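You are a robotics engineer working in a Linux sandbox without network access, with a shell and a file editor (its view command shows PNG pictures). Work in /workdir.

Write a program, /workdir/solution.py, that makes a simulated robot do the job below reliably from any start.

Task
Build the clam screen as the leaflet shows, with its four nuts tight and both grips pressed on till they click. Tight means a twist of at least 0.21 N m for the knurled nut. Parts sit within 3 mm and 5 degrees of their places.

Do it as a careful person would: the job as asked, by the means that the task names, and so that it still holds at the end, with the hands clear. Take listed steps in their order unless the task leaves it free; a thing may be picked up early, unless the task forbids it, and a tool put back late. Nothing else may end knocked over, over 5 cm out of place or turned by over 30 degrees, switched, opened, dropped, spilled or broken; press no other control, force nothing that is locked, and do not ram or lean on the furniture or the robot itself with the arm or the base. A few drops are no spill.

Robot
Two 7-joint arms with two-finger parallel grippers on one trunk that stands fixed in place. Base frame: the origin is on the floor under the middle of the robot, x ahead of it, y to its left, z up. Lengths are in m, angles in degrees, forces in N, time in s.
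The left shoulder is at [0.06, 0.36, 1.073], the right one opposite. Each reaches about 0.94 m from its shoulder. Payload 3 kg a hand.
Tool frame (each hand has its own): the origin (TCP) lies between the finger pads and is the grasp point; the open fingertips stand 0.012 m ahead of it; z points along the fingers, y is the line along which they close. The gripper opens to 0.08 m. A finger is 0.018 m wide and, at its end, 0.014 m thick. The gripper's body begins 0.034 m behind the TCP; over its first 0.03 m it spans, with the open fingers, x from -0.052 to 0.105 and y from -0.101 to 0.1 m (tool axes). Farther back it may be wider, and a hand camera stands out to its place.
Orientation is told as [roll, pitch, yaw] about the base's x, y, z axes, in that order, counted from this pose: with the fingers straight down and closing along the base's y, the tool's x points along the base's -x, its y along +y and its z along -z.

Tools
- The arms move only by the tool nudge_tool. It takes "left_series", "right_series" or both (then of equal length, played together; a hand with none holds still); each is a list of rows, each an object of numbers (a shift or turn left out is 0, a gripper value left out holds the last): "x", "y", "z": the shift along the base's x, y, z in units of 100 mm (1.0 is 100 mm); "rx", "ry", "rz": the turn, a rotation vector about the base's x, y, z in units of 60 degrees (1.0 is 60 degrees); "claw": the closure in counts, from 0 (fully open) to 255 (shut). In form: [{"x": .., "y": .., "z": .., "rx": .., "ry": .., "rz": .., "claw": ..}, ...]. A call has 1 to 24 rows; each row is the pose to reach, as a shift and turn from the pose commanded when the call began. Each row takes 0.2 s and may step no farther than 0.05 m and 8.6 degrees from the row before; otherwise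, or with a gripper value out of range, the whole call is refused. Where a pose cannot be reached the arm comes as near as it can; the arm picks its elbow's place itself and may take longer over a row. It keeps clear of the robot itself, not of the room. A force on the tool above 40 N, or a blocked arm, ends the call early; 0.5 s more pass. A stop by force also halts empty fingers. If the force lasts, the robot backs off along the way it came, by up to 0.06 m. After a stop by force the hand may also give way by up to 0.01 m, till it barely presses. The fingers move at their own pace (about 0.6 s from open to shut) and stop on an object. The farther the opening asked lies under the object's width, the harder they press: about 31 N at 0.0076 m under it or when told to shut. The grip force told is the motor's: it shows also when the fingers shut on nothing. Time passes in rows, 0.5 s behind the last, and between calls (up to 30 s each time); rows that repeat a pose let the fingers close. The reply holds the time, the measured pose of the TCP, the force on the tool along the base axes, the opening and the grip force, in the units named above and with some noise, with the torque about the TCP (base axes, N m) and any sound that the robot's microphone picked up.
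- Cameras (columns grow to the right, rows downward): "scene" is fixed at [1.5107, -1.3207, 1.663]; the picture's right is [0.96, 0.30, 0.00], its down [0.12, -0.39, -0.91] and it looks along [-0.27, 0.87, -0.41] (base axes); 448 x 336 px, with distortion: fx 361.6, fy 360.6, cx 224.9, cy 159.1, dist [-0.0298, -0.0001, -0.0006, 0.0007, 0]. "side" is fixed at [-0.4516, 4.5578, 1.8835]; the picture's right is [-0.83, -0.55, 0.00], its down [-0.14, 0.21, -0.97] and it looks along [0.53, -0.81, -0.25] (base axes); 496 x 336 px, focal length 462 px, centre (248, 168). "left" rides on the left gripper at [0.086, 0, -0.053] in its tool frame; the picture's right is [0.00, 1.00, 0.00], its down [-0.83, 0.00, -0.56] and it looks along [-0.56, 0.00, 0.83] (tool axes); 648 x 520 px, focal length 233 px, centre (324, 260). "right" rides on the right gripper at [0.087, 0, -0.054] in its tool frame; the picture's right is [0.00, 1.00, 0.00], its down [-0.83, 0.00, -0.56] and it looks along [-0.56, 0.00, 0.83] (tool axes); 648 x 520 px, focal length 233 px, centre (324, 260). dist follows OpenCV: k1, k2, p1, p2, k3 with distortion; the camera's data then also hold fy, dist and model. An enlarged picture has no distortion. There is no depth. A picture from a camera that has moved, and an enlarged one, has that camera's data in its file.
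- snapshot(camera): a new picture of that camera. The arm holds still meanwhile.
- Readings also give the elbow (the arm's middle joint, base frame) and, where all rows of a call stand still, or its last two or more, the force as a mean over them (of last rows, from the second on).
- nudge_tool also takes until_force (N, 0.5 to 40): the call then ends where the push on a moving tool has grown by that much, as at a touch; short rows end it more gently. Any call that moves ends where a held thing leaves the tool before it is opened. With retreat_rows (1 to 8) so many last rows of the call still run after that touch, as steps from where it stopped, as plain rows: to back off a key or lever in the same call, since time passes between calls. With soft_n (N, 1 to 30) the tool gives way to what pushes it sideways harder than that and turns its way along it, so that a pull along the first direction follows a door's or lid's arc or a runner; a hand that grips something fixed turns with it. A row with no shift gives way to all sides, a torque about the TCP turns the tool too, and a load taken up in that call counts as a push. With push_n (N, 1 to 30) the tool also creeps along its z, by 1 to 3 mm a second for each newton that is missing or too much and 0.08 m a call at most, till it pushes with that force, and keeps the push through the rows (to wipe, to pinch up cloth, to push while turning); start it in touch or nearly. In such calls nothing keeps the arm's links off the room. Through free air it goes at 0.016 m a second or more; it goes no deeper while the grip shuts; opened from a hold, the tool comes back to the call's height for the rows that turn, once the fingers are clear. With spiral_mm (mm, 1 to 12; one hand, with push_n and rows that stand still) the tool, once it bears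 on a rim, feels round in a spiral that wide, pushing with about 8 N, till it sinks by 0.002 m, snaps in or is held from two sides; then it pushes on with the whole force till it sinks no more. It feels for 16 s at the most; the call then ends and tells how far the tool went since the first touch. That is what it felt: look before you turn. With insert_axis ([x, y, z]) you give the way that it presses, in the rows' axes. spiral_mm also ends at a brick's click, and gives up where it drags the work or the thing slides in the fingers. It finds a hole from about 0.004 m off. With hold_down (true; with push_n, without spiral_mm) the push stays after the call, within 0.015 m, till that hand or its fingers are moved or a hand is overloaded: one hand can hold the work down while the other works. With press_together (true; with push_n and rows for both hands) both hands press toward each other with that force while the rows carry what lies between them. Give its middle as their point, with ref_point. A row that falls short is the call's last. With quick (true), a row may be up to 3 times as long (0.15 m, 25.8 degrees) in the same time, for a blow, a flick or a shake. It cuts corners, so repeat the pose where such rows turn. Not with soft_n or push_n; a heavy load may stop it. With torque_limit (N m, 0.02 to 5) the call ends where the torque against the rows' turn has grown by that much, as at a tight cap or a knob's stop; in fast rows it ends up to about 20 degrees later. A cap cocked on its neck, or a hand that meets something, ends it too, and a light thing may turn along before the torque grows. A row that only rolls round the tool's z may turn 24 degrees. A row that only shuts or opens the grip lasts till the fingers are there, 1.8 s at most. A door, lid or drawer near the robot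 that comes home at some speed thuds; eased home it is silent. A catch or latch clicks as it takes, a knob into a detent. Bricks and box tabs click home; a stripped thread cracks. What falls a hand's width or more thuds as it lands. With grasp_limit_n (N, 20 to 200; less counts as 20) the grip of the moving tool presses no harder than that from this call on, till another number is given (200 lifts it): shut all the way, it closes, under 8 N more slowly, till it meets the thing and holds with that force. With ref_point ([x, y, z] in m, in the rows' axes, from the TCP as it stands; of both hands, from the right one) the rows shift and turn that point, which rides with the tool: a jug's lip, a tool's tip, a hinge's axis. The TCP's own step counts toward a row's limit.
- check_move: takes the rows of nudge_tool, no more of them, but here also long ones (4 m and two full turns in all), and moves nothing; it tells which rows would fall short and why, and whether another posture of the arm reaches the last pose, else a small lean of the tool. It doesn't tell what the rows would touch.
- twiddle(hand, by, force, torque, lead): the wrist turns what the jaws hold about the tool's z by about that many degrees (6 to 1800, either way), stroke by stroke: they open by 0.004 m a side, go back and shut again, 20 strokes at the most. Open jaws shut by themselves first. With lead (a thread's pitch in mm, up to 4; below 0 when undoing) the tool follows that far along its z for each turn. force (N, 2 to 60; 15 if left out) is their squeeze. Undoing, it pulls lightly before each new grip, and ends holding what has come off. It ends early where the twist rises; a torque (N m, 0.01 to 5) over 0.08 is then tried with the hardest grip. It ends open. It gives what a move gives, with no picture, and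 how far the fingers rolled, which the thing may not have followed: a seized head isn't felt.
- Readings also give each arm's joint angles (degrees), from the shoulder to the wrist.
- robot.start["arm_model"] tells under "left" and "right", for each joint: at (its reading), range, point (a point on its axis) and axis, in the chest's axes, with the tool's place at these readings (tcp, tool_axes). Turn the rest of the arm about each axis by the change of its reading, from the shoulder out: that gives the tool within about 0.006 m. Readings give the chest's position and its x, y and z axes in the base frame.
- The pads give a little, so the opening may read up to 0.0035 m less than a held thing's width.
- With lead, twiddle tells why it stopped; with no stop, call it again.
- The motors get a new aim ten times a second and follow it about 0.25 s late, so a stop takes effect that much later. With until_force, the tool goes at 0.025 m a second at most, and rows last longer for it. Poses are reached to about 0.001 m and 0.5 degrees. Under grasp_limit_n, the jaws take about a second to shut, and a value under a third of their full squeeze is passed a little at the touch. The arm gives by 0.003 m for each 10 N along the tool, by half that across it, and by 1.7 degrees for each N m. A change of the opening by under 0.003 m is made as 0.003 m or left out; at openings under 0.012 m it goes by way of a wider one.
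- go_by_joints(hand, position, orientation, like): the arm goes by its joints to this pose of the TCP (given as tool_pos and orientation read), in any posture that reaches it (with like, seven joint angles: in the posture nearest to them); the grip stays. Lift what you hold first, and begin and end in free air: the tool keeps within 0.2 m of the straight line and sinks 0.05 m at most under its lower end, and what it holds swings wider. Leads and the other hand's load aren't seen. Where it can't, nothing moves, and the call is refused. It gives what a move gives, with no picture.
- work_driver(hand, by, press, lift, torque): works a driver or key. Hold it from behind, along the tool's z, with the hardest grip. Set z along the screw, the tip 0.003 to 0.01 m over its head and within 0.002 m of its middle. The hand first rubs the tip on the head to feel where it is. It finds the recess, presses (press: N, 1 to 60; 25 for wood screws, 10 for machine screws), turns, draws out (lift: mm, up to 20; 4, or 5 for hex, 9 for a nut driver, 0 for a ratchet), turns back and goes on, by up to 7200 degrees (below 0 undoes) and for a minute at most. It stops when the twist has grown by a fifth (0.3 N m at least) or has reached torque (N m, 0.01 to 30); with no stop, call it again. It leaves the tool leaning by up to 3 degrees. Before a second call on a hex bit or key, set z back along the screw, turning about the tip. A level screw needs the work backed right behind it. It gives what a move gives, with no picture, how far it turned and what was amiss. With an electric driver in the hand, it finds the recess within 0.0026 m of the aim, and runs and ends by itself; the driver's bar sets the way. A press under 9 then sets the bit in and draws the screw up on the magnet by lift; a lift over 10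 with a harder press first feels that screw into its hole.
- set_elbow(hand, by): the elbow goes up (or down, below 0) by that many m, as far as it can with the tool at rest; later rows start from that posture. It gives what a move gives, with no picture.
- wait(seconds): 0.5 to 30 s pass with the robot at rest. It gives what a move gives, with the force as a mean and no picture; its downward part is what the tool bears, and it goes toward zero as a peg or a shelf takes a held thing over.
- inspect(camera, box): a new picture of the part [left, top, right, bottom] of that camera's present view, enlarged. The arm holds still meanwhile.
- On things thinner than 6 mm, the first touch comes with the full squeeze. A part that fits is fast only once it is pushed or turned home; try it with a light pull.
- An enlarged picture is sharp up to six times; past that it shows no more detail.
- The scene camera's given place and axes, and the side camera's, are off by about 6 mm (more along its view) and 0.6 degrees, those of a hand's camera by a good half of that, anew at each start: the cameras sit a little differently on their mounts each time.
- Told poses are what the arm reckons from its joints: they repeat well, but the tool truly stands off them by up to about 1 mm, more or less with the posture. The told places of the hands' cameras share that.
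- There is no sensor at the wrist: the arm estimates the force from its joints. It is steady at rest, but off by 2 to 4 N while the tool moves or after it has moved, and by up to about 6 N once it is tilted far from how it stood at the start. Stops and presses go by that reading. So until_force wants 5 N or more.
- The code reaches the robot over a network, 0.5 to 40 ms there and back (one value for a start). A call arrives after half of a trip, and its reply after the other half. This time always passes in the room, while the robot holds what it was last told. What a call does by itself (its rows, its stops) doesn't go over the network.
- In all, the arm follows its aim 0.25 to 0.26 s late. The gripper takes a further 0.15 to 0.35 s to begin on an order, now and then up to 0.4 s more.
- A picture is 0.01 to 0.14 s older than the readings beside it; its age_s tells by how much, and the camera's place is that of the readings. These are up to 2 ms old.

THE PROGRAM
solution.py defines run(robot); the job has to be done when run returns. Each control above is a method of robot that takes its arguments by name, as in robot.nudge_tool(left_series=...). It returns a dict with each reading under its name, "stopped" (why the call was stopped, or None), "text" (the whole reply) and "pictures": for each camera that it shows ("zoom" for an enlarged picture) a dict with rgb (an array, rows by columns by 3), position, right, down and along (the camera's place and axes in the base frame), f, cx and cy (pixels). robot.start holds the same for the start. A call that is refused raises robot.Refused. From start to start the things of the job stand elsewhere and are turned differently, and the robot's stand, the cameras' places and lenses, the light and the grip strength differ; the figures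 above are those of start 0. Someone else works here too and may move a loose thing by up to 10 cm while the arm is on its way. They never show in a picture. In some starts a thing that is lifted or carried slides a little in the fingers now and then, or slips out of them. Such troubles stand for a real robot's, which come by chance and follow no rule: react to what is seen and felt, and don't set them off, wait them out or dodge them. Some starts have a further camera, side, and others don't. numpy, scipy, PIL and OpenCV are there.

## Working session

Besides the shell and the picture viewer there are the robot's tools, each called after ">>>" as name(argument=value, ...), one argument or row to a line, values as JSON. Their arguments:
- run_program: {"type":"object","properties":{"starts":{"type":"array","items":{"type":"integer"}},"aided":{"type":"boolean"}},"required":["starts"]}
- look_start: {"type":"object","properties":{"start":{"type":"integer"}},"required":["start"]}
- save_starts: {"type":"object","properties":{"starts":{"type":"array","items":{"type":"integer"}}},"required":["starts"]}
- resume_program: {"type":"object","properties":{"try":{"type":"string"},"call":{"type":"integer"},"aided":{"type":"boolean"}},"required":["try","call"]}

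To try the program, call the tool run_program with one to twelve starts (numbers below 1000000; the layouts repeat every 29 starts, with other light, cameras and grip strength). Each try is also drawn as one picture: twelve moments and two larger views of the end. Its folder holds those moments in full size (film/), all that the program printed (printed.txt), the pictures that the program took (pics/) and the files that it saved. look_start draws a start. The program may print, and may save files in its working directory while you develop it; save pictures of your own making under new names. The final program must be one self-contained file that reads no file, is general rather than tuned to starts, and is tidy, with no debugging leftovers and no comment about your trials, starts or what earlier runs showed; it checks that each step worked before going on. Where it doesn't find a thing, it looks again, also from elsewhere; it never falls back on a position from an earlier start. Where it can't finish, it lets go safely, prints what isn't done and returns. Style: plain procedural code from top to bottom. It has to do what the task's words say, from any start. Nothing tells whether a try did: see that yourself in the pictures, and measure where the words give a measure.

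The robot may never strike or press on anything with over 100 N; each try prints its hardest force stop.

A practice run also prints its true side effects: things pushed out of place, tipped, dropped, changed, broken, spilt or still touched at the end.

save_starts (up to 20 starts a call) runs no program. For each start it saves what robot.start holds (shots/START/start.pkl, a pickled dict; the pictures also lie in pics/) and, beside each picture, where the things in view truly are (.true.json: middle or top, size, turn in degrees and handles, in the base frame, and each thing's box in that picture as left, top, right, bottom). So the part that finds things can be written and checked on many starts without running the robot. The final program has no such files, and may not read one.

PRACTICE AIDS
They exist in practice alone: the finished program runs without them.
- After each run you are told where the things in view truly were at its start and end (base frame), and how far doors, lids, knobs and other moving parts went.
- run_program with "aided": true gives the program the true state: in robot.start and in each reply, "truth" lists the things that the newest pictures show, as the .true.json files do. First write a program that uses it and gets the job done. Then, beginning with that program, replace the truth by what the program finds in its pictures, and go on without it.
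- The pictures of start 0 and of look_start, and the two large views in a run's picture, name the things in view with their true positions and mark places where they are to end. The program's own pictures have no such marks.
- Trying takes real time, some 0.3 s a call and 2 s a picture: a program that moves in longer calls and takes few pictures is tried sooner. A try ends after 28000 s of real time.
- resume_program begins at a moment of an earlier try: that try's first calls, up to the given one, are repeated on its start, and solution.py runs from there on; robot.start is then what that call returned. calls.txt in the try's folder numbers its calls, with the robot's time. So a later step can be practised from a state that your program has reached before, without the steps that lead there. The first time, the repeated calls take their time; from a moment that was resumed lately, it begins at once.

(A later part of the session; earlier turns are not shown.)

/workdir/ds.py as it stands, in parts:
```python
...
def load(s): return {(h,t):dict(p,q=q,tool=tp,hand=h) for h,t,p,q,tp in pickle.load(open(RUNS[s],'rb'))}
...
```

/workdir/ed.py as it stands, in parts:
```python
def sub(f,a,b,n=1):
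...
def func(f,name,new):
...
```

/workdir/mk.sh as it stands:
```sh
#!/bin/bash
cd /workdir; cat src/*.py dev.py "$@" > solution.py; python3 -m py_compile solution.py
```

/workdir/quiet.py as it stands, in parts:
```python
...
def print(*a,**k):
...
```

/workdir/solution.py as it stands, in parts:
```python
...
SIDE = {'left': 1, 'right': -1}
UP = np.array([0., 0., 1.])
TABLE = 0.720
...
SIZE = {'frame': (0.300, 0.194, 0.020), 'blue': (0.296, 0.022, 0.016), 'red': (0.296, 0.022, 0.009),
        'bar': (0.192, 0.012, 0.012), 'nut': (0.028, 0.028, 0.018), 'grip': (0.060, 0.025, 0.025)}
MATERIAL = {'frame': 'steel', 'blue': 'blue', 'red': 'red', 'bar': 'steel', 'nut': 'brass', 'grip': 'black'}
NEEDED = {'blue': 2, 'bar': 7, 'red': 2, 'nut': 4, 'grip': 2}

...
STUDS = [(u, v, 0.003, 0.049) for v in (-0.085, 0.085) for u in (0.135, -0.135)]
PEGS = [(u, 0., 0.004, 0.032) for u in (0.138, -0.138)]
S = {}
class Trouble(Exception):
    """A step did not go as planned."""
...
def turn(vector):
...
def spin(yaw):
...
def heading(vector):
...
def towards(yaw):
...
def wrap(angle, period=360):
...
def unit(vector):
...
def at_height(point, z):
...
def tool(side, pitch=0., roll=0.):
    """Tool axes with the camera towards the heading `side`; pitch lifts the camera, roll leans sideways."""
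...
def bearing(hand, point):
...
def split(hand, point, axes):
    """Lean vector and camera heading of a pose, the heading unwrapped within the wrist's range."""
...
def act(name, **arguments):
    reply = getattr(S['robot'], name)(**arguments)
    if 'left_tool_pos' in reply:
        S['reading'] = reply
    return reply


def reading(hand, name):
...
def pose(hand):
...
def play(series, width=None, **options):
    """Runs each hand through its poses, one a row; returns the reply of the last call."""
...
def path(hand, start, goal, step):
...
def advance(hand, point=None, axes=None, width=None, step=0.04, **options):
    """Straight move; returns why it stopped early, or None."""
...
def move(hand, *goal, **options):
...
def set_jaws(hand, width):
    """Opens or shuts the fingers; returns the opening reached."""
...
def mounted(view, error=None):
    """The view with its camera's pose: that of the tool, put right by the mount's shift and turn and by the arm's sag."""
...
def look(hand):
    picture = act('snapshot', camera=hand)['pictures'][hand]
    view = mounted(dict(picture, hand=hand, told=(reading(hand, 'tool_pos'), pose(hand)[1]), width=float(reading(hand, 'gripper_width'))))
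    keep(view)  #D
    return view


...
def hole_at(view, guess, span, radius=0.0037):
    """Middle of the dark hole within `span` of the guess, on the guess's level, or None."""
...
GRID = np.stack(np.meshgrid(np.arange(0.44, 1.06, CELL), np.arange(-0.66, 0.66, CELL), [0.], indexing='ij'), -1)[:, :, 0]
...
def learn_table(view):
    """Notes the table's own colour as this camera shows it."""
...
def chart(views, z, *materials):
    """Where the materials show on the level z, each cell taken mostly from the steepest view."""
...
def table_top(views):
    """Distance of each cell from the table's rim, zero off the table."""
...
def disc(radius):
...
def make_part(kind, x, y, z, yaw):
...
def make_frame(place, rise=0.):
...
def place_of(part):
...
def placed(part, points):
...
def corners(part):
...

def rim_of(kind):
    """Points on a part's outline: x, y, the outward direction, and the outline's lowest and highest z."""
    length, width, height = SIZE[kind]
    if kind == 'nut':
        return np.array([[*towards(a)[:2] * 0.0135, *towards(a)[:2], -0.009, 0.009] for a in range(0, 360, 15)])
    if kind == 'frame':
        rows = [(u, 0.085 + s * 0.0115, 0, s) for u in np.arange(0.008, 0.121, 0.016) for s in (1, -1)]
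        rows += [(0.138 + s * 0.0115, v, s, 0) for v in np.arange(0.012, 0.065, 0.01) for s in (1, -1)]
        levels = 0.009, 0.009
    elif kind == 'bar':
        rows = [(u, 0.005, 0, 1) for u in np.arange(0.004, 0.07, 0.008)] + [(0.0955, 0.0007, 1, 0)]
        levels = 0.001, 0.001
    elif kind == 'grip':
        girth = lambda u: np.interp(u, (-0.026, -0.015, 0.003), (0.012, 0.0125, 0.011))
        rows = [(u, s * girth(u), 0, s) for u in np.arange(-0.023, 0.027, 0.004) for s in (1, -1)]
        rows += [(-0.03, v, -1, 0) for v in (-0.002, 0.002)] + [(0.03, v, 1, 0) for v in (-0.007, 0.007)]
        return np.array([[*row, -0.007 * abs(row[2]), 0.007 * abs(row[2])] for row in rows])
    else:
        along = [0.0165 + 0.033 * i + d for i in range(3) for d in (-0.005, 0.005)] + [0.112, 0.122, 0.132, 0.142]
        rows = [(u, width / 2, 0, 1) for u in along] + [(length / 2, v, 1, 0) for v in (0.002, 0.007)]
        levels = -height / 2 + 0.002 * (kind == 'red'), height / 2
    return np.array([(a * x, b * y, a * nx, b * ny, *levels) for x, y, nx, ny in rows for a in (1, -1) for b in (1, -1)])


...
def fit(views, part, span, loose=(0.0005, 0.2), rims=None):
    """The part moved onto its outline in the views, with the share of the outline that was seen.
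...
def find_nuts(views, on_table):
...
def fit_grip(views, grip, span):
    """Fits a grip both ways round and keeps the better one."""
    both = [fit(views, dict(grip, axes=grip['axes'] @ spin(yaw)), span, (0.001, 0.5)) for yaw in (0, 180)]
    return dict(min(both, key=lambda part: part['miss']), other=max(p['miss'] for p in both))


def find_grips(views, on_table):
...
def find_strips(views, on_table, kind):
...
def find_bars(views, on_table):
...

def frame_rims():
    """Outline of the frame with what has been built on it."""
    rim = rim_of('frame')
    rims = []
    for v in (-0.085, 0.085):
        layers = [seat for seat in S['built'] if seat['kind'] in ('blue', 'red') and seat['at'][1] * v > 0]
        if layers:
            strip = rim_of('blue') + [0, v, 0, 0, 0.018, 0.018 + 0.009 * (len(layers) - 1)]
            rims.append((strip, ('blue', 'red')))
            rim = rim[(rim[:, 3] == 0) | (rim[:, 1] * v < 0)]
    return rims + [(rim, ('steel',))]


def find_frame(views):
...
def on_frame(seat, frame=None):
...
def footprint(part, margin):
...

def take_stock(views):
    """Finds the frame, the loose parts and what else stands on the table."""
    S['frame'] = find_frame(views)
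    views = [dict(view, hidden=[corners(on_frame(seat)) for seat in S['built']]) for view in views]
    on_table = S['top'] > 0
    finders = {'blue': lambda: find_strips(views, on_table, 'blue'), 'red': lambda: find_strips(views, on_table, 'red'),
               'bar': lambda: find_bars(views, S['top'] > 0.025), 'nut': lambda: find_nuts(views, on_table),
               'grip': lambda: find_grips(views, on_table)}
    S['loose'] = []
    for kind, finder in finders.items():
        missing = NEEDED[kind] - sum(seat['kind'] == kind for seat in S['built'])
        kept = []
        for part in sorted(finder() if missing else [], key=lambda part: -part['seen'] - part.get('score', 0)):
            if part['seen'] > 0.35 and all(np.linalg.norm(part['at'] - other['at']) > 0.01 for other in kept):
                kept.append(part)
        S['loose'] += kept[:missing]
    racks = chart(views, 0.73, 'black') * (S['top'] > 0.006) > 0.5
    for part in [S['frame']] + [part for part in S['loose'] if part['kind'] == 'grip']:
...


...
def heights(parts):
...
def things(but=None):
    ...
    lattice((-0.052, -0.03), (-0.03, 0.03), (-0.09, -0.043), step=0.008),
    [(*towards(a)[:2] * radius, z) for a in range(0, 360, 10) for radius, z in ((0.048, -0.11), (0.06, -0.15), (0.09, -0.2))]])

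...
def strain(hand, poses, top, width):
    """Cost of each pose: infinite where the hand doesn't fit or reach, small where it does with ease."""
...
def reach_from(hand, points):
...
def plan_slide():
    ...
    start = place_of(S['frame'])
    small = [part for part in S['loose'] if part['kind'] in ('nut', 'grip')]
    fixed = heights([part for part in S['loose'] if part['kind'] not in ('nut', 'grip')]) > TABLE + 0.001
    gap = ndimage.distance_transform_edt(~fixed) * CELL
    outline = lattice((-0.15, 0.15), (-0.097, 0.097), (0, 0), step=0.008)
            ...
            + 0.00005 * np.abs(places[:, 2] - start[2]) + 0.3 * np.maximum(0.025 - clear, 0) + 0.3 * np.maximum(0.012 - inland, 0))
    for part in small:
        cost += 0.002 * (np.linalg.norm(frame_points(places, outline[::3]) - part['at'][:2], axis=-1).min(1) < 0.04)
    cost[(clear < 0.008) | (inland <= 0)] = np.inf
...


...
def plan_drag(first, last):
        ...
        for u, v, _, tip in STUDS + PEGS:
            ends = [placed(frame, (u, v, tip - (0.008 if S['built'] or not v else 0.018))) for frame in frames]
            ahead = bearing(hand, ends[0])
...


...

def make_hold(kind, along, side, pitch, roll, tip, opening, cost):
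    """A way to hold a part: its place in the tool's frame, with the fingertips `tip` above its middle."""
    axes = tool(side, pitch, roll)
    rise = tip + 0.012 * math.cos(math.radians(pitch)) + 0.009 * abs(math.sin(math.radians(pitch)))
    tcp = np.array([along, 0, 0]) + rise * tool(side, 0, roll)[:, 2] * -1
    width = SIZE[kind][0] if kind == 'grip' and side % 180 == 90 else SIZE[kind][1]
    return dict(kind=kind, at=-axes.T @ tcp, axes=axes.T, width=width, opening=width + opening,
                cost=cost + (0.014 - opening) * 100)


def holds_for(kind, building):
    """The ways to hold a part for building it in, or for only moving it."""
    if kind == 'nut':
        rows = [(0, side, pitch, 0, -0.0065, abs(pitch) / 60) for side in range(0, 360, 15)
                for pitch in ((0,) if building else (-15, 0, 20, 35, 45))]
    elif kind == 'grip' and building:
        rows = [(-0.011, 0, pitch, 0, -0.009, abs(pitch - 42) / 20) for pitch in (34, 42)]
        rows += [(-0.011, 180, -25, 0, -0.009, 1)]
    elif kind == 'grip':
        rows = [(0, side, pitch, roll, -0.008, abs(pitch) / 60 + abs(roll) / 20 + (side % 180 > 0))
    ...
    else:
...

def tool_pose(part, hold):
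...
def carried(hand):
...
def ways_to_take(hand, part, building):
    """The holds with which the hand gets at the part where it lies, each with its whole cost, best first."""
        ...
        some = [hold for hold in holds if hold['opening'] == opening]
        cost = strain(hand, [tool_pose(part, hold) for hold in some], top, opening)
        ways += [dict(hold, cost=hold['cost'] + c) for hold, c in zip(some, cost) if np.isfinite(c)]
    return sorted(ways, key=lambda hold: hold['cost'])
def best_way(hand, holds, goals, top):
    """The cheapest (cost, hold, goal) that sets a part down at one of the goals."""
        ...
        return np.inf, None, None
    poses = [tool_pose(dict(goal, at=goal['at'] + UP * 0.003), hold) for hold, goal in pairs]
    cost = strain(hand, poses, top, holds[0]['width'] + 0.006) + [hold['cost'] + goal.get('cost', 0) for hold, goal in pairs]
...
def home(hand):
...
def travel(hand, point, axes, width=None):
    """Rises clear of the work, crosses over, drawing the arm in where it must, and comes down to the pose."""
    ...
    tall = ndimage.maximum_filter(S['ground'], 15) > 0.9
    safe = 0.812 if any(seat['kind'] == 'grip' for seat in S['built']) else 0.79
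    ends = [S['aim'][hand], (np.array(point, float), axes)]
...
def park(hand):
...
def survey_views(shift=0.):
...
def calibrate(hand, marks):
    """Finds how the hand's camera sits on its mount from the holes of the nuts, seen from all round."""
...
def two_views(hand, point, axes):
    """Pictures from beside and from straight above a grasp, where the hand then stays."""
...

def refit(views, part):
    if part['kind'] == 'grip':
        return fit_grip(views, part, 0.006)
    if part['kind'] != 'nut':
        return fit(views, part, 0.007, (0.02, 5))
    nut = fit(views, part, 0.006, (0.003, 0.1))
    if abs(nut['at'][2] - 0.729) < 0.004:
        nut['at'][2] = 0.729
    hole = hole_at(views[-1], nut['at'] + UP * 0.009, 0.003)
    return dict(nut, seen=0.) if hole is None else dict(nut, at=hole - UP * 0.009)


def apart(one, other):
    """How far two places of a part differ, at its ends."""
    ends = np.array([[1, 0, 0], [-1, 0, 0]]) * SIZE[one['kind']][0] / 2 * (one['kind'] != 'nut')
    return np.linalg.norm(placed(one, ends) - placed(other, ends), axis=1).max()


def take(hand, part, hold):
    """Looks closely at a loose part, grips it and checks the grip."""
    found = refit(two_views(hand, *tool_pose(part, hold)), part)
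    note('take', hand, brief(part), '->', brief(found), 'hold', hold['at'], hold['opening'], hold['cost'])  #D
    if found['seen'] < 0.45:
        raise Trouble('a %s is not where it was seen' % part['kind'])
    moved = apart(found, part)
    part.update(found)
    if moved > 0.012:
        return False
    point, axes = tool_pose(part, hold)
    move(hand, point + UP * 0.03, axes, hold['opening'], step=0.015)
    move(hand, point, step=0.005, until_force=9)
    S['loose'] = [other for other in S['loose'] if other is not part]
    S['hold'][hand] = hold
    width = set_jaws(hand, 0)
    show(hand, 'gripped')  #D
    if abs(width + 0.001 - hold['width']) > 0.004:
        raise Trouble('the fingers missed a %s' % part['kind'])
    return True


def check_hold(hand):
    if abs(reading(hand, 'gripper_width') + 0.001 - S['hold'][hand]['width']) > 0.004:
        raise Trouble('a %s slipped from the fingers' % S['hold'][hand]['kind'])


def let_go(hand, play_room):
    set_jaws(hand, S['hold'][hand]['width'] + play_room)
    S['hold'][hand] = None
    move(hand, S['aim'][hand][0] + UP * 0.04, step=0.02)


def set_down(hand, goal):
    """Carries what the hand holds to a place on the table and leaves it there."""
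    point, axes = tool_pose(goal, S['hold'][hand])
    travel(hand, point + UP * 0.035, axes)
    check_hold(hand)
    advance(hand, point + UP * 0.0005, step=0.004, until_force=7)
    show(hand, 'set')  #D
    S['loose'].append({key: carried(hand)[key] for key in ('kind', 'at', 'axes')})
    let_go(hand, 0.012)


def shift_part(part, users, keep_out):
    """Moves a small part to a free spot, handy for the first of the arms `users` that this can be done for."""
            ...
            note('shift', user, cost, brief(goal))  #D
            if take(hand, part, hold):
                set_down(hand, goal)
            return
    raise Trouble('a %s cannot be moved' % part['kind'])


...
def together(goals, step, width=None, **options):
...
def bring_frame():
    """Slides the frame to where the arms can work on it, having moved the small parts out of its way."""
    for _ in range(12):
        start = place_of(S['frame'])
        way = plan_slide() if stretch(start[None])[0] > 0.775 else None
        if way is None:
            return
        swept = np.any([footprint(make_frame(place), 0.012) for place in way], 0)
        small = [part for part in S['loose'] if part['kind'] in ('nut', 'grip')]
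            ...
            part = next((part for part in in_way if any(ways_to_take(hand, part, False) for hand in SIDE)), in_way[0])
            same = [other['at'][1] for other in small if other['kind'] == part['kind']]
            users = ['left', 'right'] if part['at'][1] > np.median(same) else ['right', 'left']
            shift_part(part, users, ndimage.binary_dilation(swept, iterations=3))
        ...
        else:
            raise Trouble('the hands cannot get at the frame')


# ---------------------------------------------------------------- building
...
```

View /workdir/v/a.png

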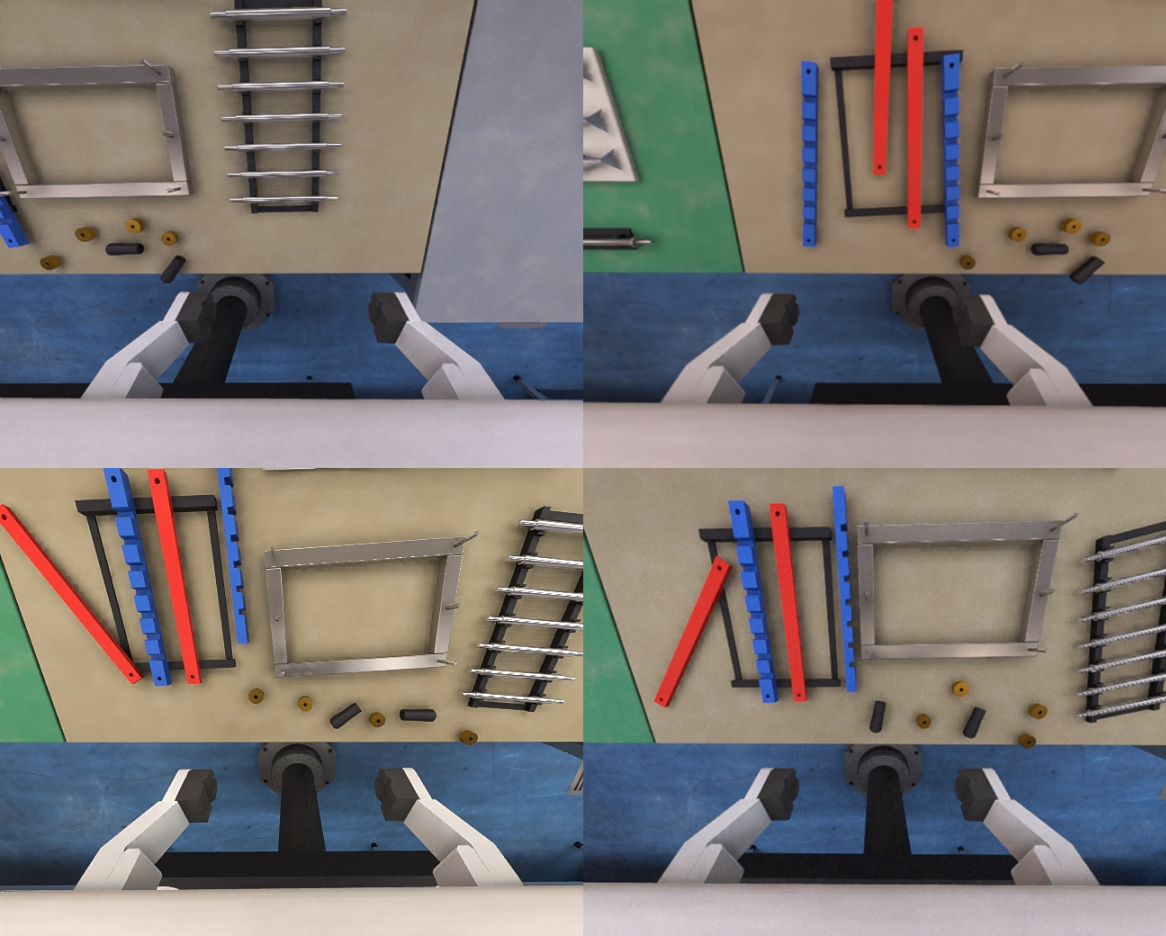

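```bash
cd /workdir && cp -r src src_v1 && python3 - <<'E'
from ed import *
# ---- seats with states
sub('10',"""    if 'left_tool_pos' in reply:
        S['reading'] = reply
""","""    if 'left_tool_pos' in reply:
        S['reading'] = reply
        S['sounds'] += ' '.join(line for line in reply['text'].splitlines() if line.startswith('heard'))
    watch(name, reply)  #D
""")
sub('20',"""    keep(view)  #D""","""    keep(view)  #D""")
func('20','enlarge','')
sub('50',"""        layers = [seat for seat in S['built'] if seat['kind'] in ('blue', 'red') and seat['at'][1] * v > 0]""",
"""        layers = [seat for seat in built('blue', 'red') if seat['at'][1] * v > 0]""")
sub('50',"def frame_rims():",'''def built(*kinds):
    """The seats that hold their part."""
    return [seat for seat in S['seats'] if seat['filled'] and seat['kind'] in (kinds or NEEDED)]


def frame_rims():''')
func('50','take_stock','''
def is_seated(views, seat):
    """Whether the views show a strip or bar in its seat."""
    found = fit(views, on_frame(seat), 0.005, (0.005, 2))
    note('seated', brief(found), '%.1f' % (apart(found, on_frame(seat)) * 1000), (found['doubt'] * 1000).round(1))  #D
    return found['seen'] > 0.3 and apart(found, on_frame(seat)) < 0.003


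def take_stock(views):
    """Finds the frame, checks its top layer, and finds the loose parts and what else stands on the table."""
    S['frame'] = find_frame(views)
    if built() and not built('nut'):
        for seat in built(built()[-1]['kind']):
            seat['filled'] = is_seated(views, seat)
    views = [dict(view, hidden=[corners(on_frame(seat)) for seat in built()]) for view in views]
    on_table = S['top'] > 0
    finders = {'blue': lambda: find_strips(views, on_table, 'blue'), 'red': lambda: find_strips(views, on_table, 'red'),
               'bar': lambda: find_bars(views, S['top'] > 0.025), 'nut': lambda: find_nuts(views, on_table),
               'grip': lambda: find_grips(views, on_table)}
    S['loose'] = []
    for kind, finder in finders.items():
        missing = NEEDED[kind] - len(built(kind))
        kept = []
        for part in sorted(finder() if missing else [], key=lambda part: -part['seen'] - part.get('score', 0)):
            if part['seen'] > 0.35 and all(np.linalg.norm(part['at'] - other['at']) > 0.01 for other in kept):
                kept.append(part)
        S['loose'] += kept[:missing]
    racks = chart(views, 0.73, 'black') * (S['top'] > 0.006) > 0.5
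    for part in [S['frame']] + loose('grip'):
        racks &= ~footprint(part, 0.006)
    bare = chart(views, TABLE, 'table', 'red', 'blue', 'black')
    tall = cv2.morphologyEx(((bare < 0.5) & (GRID[..., 0] > 0.85)).astype(np.uint8), cv2.MORPH_OPEN, disc(0.025)) > 0
    S['ground'] = np.where(tall & ~footprint(S['frame'], 0.01), 0.95, np.where(ndimage.binary_opening(racks), 0.732, TABLE))
    note('stock', brief(S['frame']), ''.join(part['kind'][:2] + ' ' for part in S['loose']), [errors(part) for part in S['loose']])  #D
''')
sub('50',"def frame_rims():",'''def loose(*kinds):
    return [part for part in S['loose'] if part['kind'] in kinds]


def frame_rims():''')
func('70','apart','')
sub('40',"def rim_of(kind):",'''def apart(one, other):
    """How far two places of a part differ, at its ends."""
    ends = np.array([[1, 0, 0], [-1, 0, 0]]) * SIZE[one['kind']][0] / 2 * (one['kind'] != 'nut')
    return np.linalg.norm(placed(one, ends) - placed(other, ends), axis=1).max()


def rim_of(kind):''')
sub('50','''    both = [fit(views, dict(grip, axes=grip['axes'] @ spin(yaw)), span, (0.001, 0.5)) for yaw in (0, 180)]
    return dict(min(both, key=lambda part: part['miss']), other=max(p['miss'] for p in both))''',
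'''    both = [fit(views, dict(grip, axes=grip['axes'] @ spin(yaw)), span, (0.0005, 0.5)) for yaw in (0, 180)]
    both[0]['other'], both[1]['other'] = both[1]['miss'], both[0]['miss']  #D
    return min(both, key=lambda part: part['miss'])''')
sub('60',"for seat in S['built']","for seat in built()",0)
sub('60',"0.008 if S['built'] or","0.008 if built() or")
sub('60',"((0.048, -0.11), (0.06, -0.15), (0.09, -0.2))]])","((0.048, -0.11), (0.06, -0.15), (0.09, -0.2), (0.08, -0.25))]])")
sub('60',"""    small = [part for part in S['loose'] if part['kind'] in ('nut', 'grip')]
    fixed = heights([part for part in S['loose'] if part['kind'] not in ('nut', 'grip')]) > TABLE + 0.001
""","""    fixed = heights(loose('blue', 'red', 'bar')) > TABLE + 0.001
""")
sub('60',"    for part in small:\n        cost +=","    for part in loose('nut', 'grip'):\n        cost +=")
func('60','make_hold','''
def make_hold(kind, along, side, pitch, roll, tip, opening, cost):
    """A way to hold a part: its place in the tool's frame, with the fingertips `tip` above its middle.

    A round part may be taken with the hand rolled about it; `level` gives its axes with that roll taken out.
    """
    axes = tool(side, pitch, roll)
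    rise = tip + 0.012 * math.cos(math.radians(pitch)) + 0.009 * abs(math.sin(math.radians(pitch)))
    tcp = np.array([along, 0, 0]) - rise * tool(side, 0, roll)[:, 2]
    width = SIZE[kind][0] if kind == 'grip' and side % 180 == 90 else SIZE[kind][1]
    return dict(kind=kind, at=-axes.T @ tcp, axes=axes.T, level=tool(side, pitch).T, width=width, opening=width + opening,
                cost=cost + (0.014 - opening) * 100)


def levelled(hold):
    return dict(hold, axes=hold['level'])
''')
sub('60',"""        rows = [(-0.011, 0, pitch, 0, -0.009, abs(pitch - 42) / 20) for pitch in (34, 42)]
        rows += [(-0.011, 180, -25, 0, -0.009, 1)]
""","""        rows = [(-0.011, 180, pitch, roll, -0.009, abs(pitch + 25) / 10 + abs(roll) / 10)
                for pitch in (-30, -25, -18) for roll in (-12, 0, 12)]
""")
sub('60',"""        cost = strain(hand, [tool_pose(part, hold) for hold in some], top, opening)
""","""        poses = [tool_pose(part, hold) for hold in some]
        cost = strain(hand, poses, top, opening) + 3 * reach_from(hand, part['at'])
        for point, axes in S['failed']:
            cost += [2 * (np.linalg.norm(p - point) < 0.008 and np.allclose(r, axes, atol=0.15)) for p, r in poses]
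""")
sub('60',"rise = tip + 0.012","rise = tip + 0.012")
sub('60',"goal['at'] + UP * 0.003), hold) for hold, goal in pairs]","goal['at'] + UP * 0.003), levelled(hold)) for hold, goal in pairs]")
sub('70',"0.812 if any(seat['kind'] == 'grip' for seat in S['built']) else 0.79","0.812 if built('grip') else 0.79")
func('70','refit','''
def refit(views, part):
    """The part as close views show it; a small one that is about at the table's height rests on it."""
    if part['kind'] not in ('nut', 'grip'):
        return fit(views, part, 0.007, (0.02, 5))
    found = fit_grip(views, part, 0.006) if part['kind'] == 'grip' else fit(views, part, 0.006, (0.003, 0.1))
    rest = 0.732 if part['kind'] == 'grip' else 0.729
    if abs(found['at'][2] - rest) < 0.004:
        found = fit(views, dict(found, at=at_height(found['at'], rest)), 0.002, (0.00002, 0.1))
    if part['kind'] == 'grip':
        return found
    hole = hole_at(views[-1], found['at'] + UP * 0.009, 0.003)
    return dict(found, seen=0.) if hole is None else dict(found, at=hole - UP * 0.009)
''')
func('70','take','''
def take(hand, part, hold):
    """Looks closely at a loose part, grips it and checks the grip; False if it lies otherwise than planned."""
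    found = refit(two_views(hand, *tool_pose(part, hold)), part)
    note('take', hand, brief(part), '->', brief(found), errors(found), 'hold', hold['at'], hold['opening'], hold['cost'])  #D
    if found['seen'] < 0.45:
        S['failed'].append(tool_pose(part, hold))
        raise Trouble('a %s is not where it was seen' % NAME[part['kind']])
    moved = apart(found, part)
    part.update(found)
    if moved > 0.012:
        return False
    point, axes = tool_pose(part, hold)
    S['failed'].append((point, axes))
    move(hand, point + UP * 0.03, axes, hold['opening'], step=0.015)
    move(hand, point, step=0.005, until_force=9)
    S['loose'] = [other for other in S['loose'] if other is not part]
    S['hold'][hand] = levelled(hold)
    S['origin'][hand] = carried(hand)
    set_jaws(hand, 0)
    show(hand, 'gripped')  #D
    check_hold(hand)
    return True
''')
func('70','check_hold','''
def check_hold(hand):
    if abs(reading(hand, 'gripper_width') + 0.001 - S['hold'][hand]['width']) > 0.004:
        raise Trouble('the fingers do not hold the %s' % NAME[S['hold'][hand]['kind']])


def lift(hand):
    move(hand, S['aim'][hand][0] + UP * 0.02, step=0.005)
    check_hold(hand)
''')
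func('70','set_down','''
def set_down(hand, goal):
    """Carries what the hand holds to a place on the table and leaves it there."""
    point, axes = tool_pose(goal, S['hold'][hand])
    travel(hand, point + UP * 0.035, axes)
    if reading(hand, 'gripper_width') < 0.002:
        raise Trouble('the %s has left the fingers' % NAME[goal['kind']])
    advance(hand, point + UP * 0.0005, step=0.004, until_force=7)
    show(hand, 'set')  #D
    S['loose'].append({key: carried(hand)[key] for key in ('kind', 'at', 'axes')})
    let_go(hand, 0.012)
''')
func('70','let_go','''
def let_go(hand, play_room):
    set_jaws(hand, min(reading(hand, 'gripper_width') + 0.001 + play_room, 0.08))
    S['hold'][hand] = None
    move(hand, S['aim'][hand][0] + UP * 0.04, step=0.02)
''')
sub('70',"""            if take(hand, part, hold):
                set_down(hand, goal)
            return
    raise Trouble('a %s cannot be moved' % part['kind'])""","""            if take(hand, part, hold):
                lift(hand)
                set_down(hand, goal)
            return
    raise Trouble('a %s cannot be moved' % NAME[part['kind']])""")
sub('70',"""        small = [part for part in S['loose'] if part['kind'] in ('nut', 'grip')]
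        in_way = [part for part in small if (footprint(part, 0) & swept).any()]""","""        in_way = [part for part in loose('nut', 'grip') if (footprint(part, 0) & swept).any()]""")
sub('70',"""            same = [other['at'][1] for other in small if other['kind'] == part['kind']]
            users = ['left', 'right'] if part['at'][1] > np.median(same) else ['right', 'left']""","""            middle = np.median([other['at'][1] for other in loose(part['kind'])])
            users = ['left', 'right'] if part['at'][1] > middle else ['right', 'left']""")
sub('00',"NEEDED = {","""NAME = {'blue': 'notched strip', 'bar': 'bar', 'red': 'clamp strip', 'nut': 'nut', 'grip': 'grip'}
NEEDED = {""")
E
cat > src/80_build.py <<'E'
# ---------------------------------------------------------------- building

def make_seats():
    """The places of all parts in the order of the leaflet, in the frame's own axes."""
    seats = [make_part('blue', 0, v, 0.018, 0) for v in (-0.085, 0.085)]
    seats += [make_part('bar', 0.033 * i, 0, 0.022, 90) for i in range(-3, 4)]
    seats += [make_part('red', 0, v, 0.0305, 0) for v in (-0.085, 0.085)]
    seats += [make_part('nut', u, v, 0.044, 0) for u, v, _, _ in STUDS]
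    seats += [dict(kind='grip', at=np.array([u, v, 0.040]), axes=turn([0, math.pi / 2, 0])) for u, v, _, _ in PEGS]
    return [dict(seat, filled=False, fast=seat['kind'] not in ('nut', 'grip')) for seat in seats]


def seat_goal(seat, yaw, rise=0.):
    """The seat in the room, with its part turned and raised."""
    goal = on_frame(seat)
    return dict(goal, at=goal['at'] + UP * rise, axes=spin(yaw) @ goal['axes'], yaw=yaw)


def plan_part(seat):
    """The easiest (cost, hold, goal, hand, part) for filling a seat."""
    kind = seat['kind']
    goals = [seat_goal(seat, yaw, 0.008 * (kind == 'grip')) for yaw in range(0, 360, 20 if kind in ('nut', 'grip') else 180)]
    plans = [(np.inf, None, None, None, None)]
    for part in loose(kind):
        top = heights(things(but=part))
        for hand in SIDE:
            if reach_from(hand, part['at']) < 0.95:
                ways = ways_to_take(hand, part, True)[:24 if kind == 'nut' else 90]
                plans.append((*best_way(hand, ways, goals, top), hand, part))
    return min(plans, key=lambda plan: plan[0])


def sight_held(hand, view):
    """Notes where the held part really sits in the fingers."""
    check_hold(hand)
    note('carried', errors(carried(hand)), 'w', reading(hand, 'gripper_width'), reading(hand, 'grasp_force'))  #D
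    if S['hold'][hand]['kind'] in ('blue', 'red'):
        part = fit([view], carried(hand), 0.005, (0.001, 1.5))
        point, axes = view['tool']
        note('held', brief(part), 'shift', ((part['at'] - carried(hand)['at']) @ axes * 1000).round(2), Rotation.from_matrix(axes.T @ part['axes'] @ carried(hand)['axes'].T @ axes).as_rotvec(degrees=True).round(2))  #D
        if part['seen'] > 0.4:
            S['hold'][hand] = dict(S['hold'][hand], at=(part['at'] - point) @ axes, axes=axes.T @ part['axes'])
    view['hidden'] = [corners(carried(hand))]


def sight_frame(views):
    before = make_frame(place_of(S['frame']))
    frame = fit(views, before, 0.005, (0.00002, 0.01), frame_rims())
    note('frame', brief(frame), errors(frame), (frame['doubt'][[0, 1, 5]] * 1000).round(2))  #D
    if frame['seen'] < 0.35 or apart(frame, before) > 0.008:
        raise Trouble('the frame is not where it was seen')
    S['frame'] = frame


def hover(hand, point, axes):
    """Goes to a pose over the frame, measuring the frame and any held part on the way."""
    across = unit(at_height(axes[:, 1], 0)) * 0.045
    views = []
    for spot in (min(point + across, point - across, key=lambda p: np.linalg.norm(p - S['frame']['at'])), point):
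        travel(hand, spot, axes)
        views.append(look(hand))
        if S['hold'][hand]:
            sight_held(hand, views[-1])
    sight_frame(views)


def put_in(hand, seat, yaw):
    """Lowers the held part into its seat, a nut as far as its thread and a grip part of the way, and lets go."""
    def pose_over(rise):
        return tool_pose(seat_goal(seat, yaw, rise), S['hold'][hand])

    # Heights over the seat: where the part meets its stud, notch or peg, how far it is lowered, and how far it must get.
    entry, end, enough = {'blue': (0.039, 0, 0.0025), 'red': (0.023, 0, 0.0025), 'bar': (0.010, 0, 0.0025),
                          'nut': (0.014, 0, 0.0095), 'grip': (0.023, 0.008, 0.013)}[seat['kind']]
    for _ in range(3):
        hover(hand, *pose_over(0.791 - corners(on_frame(seat))[:, 2].min()))
        move(hand, *pose_over(entry + 0.004), step=0.005, until_force=12)
        show(hand, 'entry')  #D
        if not advance(hand, *pose_over(max(entry - 0.008, end + 0.002)), step=0.0015, until_force=7):
            advance(hand, *pose_over(end), step=0.003, until_force=8)
        note('down %.1f' % ((pose(hand)[0][2] - pose_over(0)[0][2]) * 1000), reading(hand, 'contact_force'), bool(S['reading']['stopped']))  #D
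        check_hold(hand)
        if pose(hand)[0][2] - pose_over(0)[0][2] < enough:
            break
        move(hand, S['aim'][hand][0] + UP * 0.012, step=0.004)
    else:
        raise Trouble('a %s does not go into its seat' % NAME[seat['kind']])
    seat['filled'] = True
    S['failed'].pop()
    if seat['kind'] == 'nut':
        S['hold'][hand] = None
        screw_down(hand, seat)
    else:
        let_go(hand, 0.02 if seat['kind'] == 'grip' else 0.007)


def draw_rack(hand):
    """Where bars lie beyond reach, draws their rack a little nearer by the bar that the hand has just gripped."""
    farthest = max([reach_from(hand, bar['at']) for bar in loose('bar')], default=0)
    if farthest < 0.852 or S['rack drawn'] or len(loose('bar')) < 2:
        return
    S['rack drawn'] = True
    start = carried(hand)['at']
    shift = towards(bearing(hand, start)) * -min(farthest - 0.83, 0.042)
    move(hand, S['aim'][hand][0] + shift, step=0.003, until_force=20)
    show(hand, 'drawn')  #D
    for part in loose('bar') + [S['origin'][hand]]:
        part['at'] = part['at'] + shift
    move(hand, S['aim'][hand][0] + towards(bearing(hand, start)) * 0.001)


def fill(seat):
    """Brings a part to its seat or, where none can be brought as things lie, makes that possible."""
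    cost, hold, goal, hand, part = plan_part(seat)
    kind = seat['kind']
    if hand:
        note('plan', cost, hand, brief(part), brief(goal), np.degrees(split(hand, *tool_pose(part, hold))[0]).round())  #D
        if take(hand, part, hold):
            if kind == 'bar':
                draw_rack(hand)
            lift(hand)
            put_in(hand, seat, goal['yaw'])
    elif not loose(kind):
        raise Trouble('a %s is not in sight' % NAME[kind])
    elif not bring_frame():
        if kind not in ('nut', 'grip'):
            raise Trouble('the hands cannot get at a %s' % NAME[kind])
        user = min(SIDE, key=lambda hand: reach_from(hand, on_frame(seat)['at']))
        shift_part(min(loose(kind), key=lambda part: reach_from(user, part['at'])), [user], footprint(S['frame'], 0.03))


# ---------------------------------------------------------------- making fast

def reach_for(seat, rise, width):
    """Brings the handier hand, pointing down, over a nut or grip on the frame; returns the hand."""
    point = on_frame(seat)['at'] + UP * rise
    top = heights(S['loose'] + [S['frame']] + [on_frame(other) for other in built() if other is not seat])
    options = []
    for hand in SIDE:
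        poses = [(point, tool(bearing(hand, point) + side * SIDE[hand])) for side in range(45, 240, 15)]
        options += [(cost + reach_from(hand, point), hand, axes) for cost, (_, axes) in zip(strain(hand, poses, top, width), poses)]
    cost, hand, axes = min(options, key=lambda option: option[0])
    if not np.isfinite(cost):
        raise Trouble('the hands cannot get at a %s on the frame' % NAME[seat['kind']])
    travel(hand, point + UP * 0.06, axes, width)
    hover(hand, point + UP * 0.05, axes)
    return hand


def screw_down(hand, seat):
    """Runs down and tightens the nut between the fingers."""
    for _ in range(6):
        snug = act('twiddle', hand=hand, by=1800, lead=1.0, torque=0.25)['stopped']
        S['aim'][hand] = pose(hand)
        show(hand, 'twiddle')  #D
        if snug and tighten(hand):
            seat['fast'] = True
            move(hand, S['aim'][hand][0] + UP * 0.04, step=0.02)
            return
    raise Trouble('a nut does not get tight')


def tighten(hand):
    """Turns the nut between the open fingers with the hardest grip; tells whether the twist came up."""
    point, axes = S['aim'][hand]
    ahead = split(hand, point, axes)[1] - bearing(hand, point) - 135 * SIDE[hand]
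    move(hand, point, spin(max(-20 - ahead, 0)) @ axes)
    width = set_jaws(hand, 0)
    twists = [reading(hand, 'wrist_torque')[2]]
    while len(twists) < 18 and max(twists) - twists[0] < 0.5:
        move(hand, point, spin(-5) @ S['aim'][hand][1])
        twists.append(reading(hand, 'wrist_torque')[2])
    note('twists', round(ahead), width, reading(hand, 'grasp_force'), np.array(twists))  #D
    set_jaws(hand, 0.042)
    return max(twists) > 0.25


def press_home(seat):
    """Presses the grip that stands on its peg with the fingertips till it clicks."""
    hand = reach_for(seat, 0.045, 0)
    head = on_frame(seat)['at'] + UP * 0.044
    move(hand, head + UP * 0.028, step=0.01, until_force=12)
    touched = advance(hand, head - UP * 0.006, step=0.003, until_force=6)
    note('touch %.1f' % ((pose(hand)[0][2] - head[2]) * 1000), touched, S['sounds'][-60:])  #D
    seat['filled'] = bool(touched)
    for push in (24, 30, 30) if touched else ():
        play({hand: [S['aim'][hand]] * 12}, push_n=push)
        note('pressed %.1f' % ((pose(hand)[0][2] - head[2]) * 1000), reading(hand, 'contact_force'))  #D
        seat['fast'] = S['sounds'].count('snap') > sum(other['fast'] for other in built('grip'))
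        if seat['fast']:
            break
    move(hand, head + UP * 0.04, step=0.02)
    if not seat['fast']:
        raise Trouble('a grip does not click home')


def fasten(seat):
    if seat['kind'] == 'grip':
        press_home(seat)
    else:
        hand = reach_for(seat, 0.009, 0.042)
        move(hand, on_frame(seat)['at'] + UP * 0.009, step=0.005, until_force=9)
        screw_down(hand, seat)


E
cat > src/90_run.py <<'E'
# ---------------------------------------------------------------- the job

def get_ready():
    """Raises the hands, learns the table and calibrates the hands' cameras."""
    together({hand: home(hand) for hand in SIDE}, 0.045, 0.08)
    views = survey_views()
    for view in views[::2]:
        learn_table(view)
    S['top'] = table_top(views)
    marks = []
    for nut in find_nuts(views, S['top'] > 0):
        if nut['seen'] > 0.3 and all(np.linalg.norm(at_height(nut['at'], 0.738) - mark) > 0.02 for mark in marks):
            marks.append(at_height(nut['at'], 0.738))
    if not marks:
        raise Trouble('no nut is in sight')
    for hand in reversed(SIDE):
        calibrate(hand, np.array(marks))
    views = [mounted(view) for view in views]
    S['top'] = table_top(views)
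    take_stock(views)


def free_hands():
    """Puts back what a hand still holds, and raises the hands out of the work."""
    for hand in SIDE:
        S['aim'][hand] = pose(hand)
    for hand in SIDE:
        if S['hold'][hand] and reading(hand, 'gripper_width') > 0.002:
            set_down(hand, S['origin'][hand])
        S['hold'][hand] = None
        if pose(hand)[0][2] < 0.82:
            let_go(hand, 0.007)


def build():
    """Works through the leaflet, looking over each layer before it is covered."""
    for _ in range(80):
        seat = next((seat for seat in S['seats'] if not (seat['filled'] and seat['fast'])), None)
        if seat is None:
            return
        if seat['filled']:
            fasten(seat)
            continue
        if not built():
            bring_frame()
        fill(seat)
        if seat['kind'] in ('blue', 'bar', 'red') and len(built(seat['kind'])) == NEEDED[seat['kind']]:
            take_stock(survey_views())
            checkpoint(seat['kind'])  #D
    raise Trouble('the work does not advance')


def run(robot):
    S.update(robot=robot, reading=robot.start, sounds='', usual={}, seats=make_seats(), loose=[], failed=[], origin={},
             ground=np.full(GRID.shape[:2], TABLE), mount={hand: np.zeros(6) for hand in SIDE},
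             sag=dict.fromkeys(SIDE, 0.), hold=dict.fromkeys(SIDE))
    S['rack drawn'] = False
    S['aim'] = {hand: pose(hand) for hand in SIDE}
    for attempt in range(8):
        try:
            if 'frame' in S:
                free_hands()
                take_stock(survey_views((0, -0.03, 0.03)[attempt % 3]))
            else:
                get_ready()
            checkpoint('stock%d' % attempt)  #D
            build()
            break
        except (Trouble, robot.Refused) as trouble:
            note('TROUBLE', trouble, where())  #D
            print('Looking again:', str(trouble)[:70])
    for hand in SIDE:
        try:
            free_hands()
            park(hand)
        except (Trouble, robot.Refused) as trouble:
            print('The %s hand is not parked: %s' % (hand, trouble))
    for seat in S['seats']:
        if not (seat['filled'] and seat['fast']):
            print('Not done: a %s is not %s.' % (NAME[seat['kind']], 'fast' if seat['filled'] else 'in its seat'))


E
python3 - <<'E'
import sys; sys.path.insert(0,'/workdir')
from ed import *
sub('70','''    """Slides the frame to where the arms can work on it, having moved the small parts out of its way."""
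    for _ in range(12):''','''    """Slides the frame to where the arms can work on it, clearing its way first; tells whether anything was moved."""
    for count in range(12):''')
sub('70',"""        if way is None:
            return
""","""        if way is None:
            return count > 0
""")
sub('70',"""            raise Trouble('the hands cannot get at the frame')
""","""            raise Trouble('the hands cannot get at the frame')
    return True
""")
E
cat > dev.py <<'E'
import pickle,sys,traceback
_LOGF=open('log.txt','w'); _VIEWS=[]; _T={'truth':[],'n':0}
np.set_printoptions(precision=4,suppress=True,linewidth=250)
_NAME={'frame':'screen frame','blue':'notched strip','red':'clamp strip','bar':'screen bar','nut':'knurled nut','grip':'hand grip'}
def note(*a):
    _LOGF.write('[%d c%d %.0fs] '%(len(_VIEWS),_T['n'],S['reading']['time_s'])+' '.join('%.4g'%x if isinstance(x,float) else str(x) for x in a)+'\n'); _LOGF.flush()
def watch(name,r):
    _T['n']+=1
    if name=='snapshot': _T['truth']=r.get('truth') or []
    for l in r['text'].splitlines():
        if l.startswith('heard') or 'left the' in l or 'slip' in l: note('!!',name,l[:200])
def where():
    return ' < '.join(f.name for f in traceback.extract_tb(sys.exc_info()[2])[:0:-1])
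def errors(p):
    c=[t for t in _T['truth'] if t['name']==_NAME[p['kind']]]
    if not c: return '-'
    t=min(c,key=lambda t:np.linalg.norm(t['centre']-p['at']));e=(np.array(t['centre'])-p['at'])*1000
    if p['kind']=='frame': e[2]=0
    if np.abs(e).max()>40: return 'X'
    dy=wrap(t['yaw']+(90 if p['kind']=='bar' else 0)-heading(p['axes'][:,0]),180)
    return 'E%.0f,%.0f,%.0f'%tuple(e)+('' if p['kind']=='nut' else ' y%.0f'%dy)+' t%d'%t['tilt']
def extra(r):
    std=('time_s','left_','right_','chest','left joints','right joints','truth','stopped')
    return ' | '.join(l for l in r['text'].split('\n') if not l.startswith(std))[:260]
def show(h,tag=''):
    r=S['reading']; d=(pose(h)[0]-S['aim'][h][0])*1000
    note(tag,h[0],pose(h)[0],'off',d.round(1),'F',r[h+'_contact_force'],'T',r[h+'_wrist_torque'],'w',r[h+'_gripper_width'],r[h+'_grasp_force'],(r['stopped'] or '')[:90],extra(r))
def brief(p):
    return '%s %s y%.2f t%.1f%s'%(p['kind'],p['at'],heading(p['axes'][:,0]),np.degrees(np.arcsin(np.clip(p['axes'][2,0],-1,1))),' seen %.2f miss %.2f'%(p['seen'],p['miss']) if 'seen' in p else '')+(' other %.2f'%p['other'] if 'other' in p else '')
def keep(v):
    v={k:x for k,x in v.items() if k not in('layers','rgb')}|{'png':cv2.imencode('.png',v['rgb'],[cv2.IMWRITE_PNG_COMPRESSION,1])[1],'truth':_T['truth'],'held':S['hold'][v['hand']],'frame':S.get('frame'),'filled':[s['filled'] for s in S['seats']]}
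    _VIEWS.append(v)
def dump(name='state'):
    pickle.dump({k:v for k,v in S.items() if k!='robot'},open(name+'.pkl','wb'))
def checkpoint(name):
    note('CHECKPOINT',name); dump(name)
def restore(robot,path):
    S.update(pickle.load(open(path,'rb'))); S['robot']=robot; S['reading']=robot.start if 'left_tool_pos' in robot.start else S['reading']
def guarded(f):
    def run(robot):
        try: f(robot)
        except Exception: note(traceback.format_exc()); print(traceback.format_exc()[-600:])
        finally: note('END'); dump(); pickle.dump(_VIEWS,open('views.pkl','wb'))
    return run
E
echo 'run=guarded(run)' > e5.py; ./mk.sh e5.py; grep -n "S\['built'\]" src/*.py; python3 -m pyflakes solution.py 2>&1 | head; df -h /workdir | tail -1; du -sh runs; du -sh runs/013_start2
```

```text
python3.13: No module named pyflakes
/dev/vda        252G  2.5G   79G   3% /
951M	runs
50M	runs/013_start2
```

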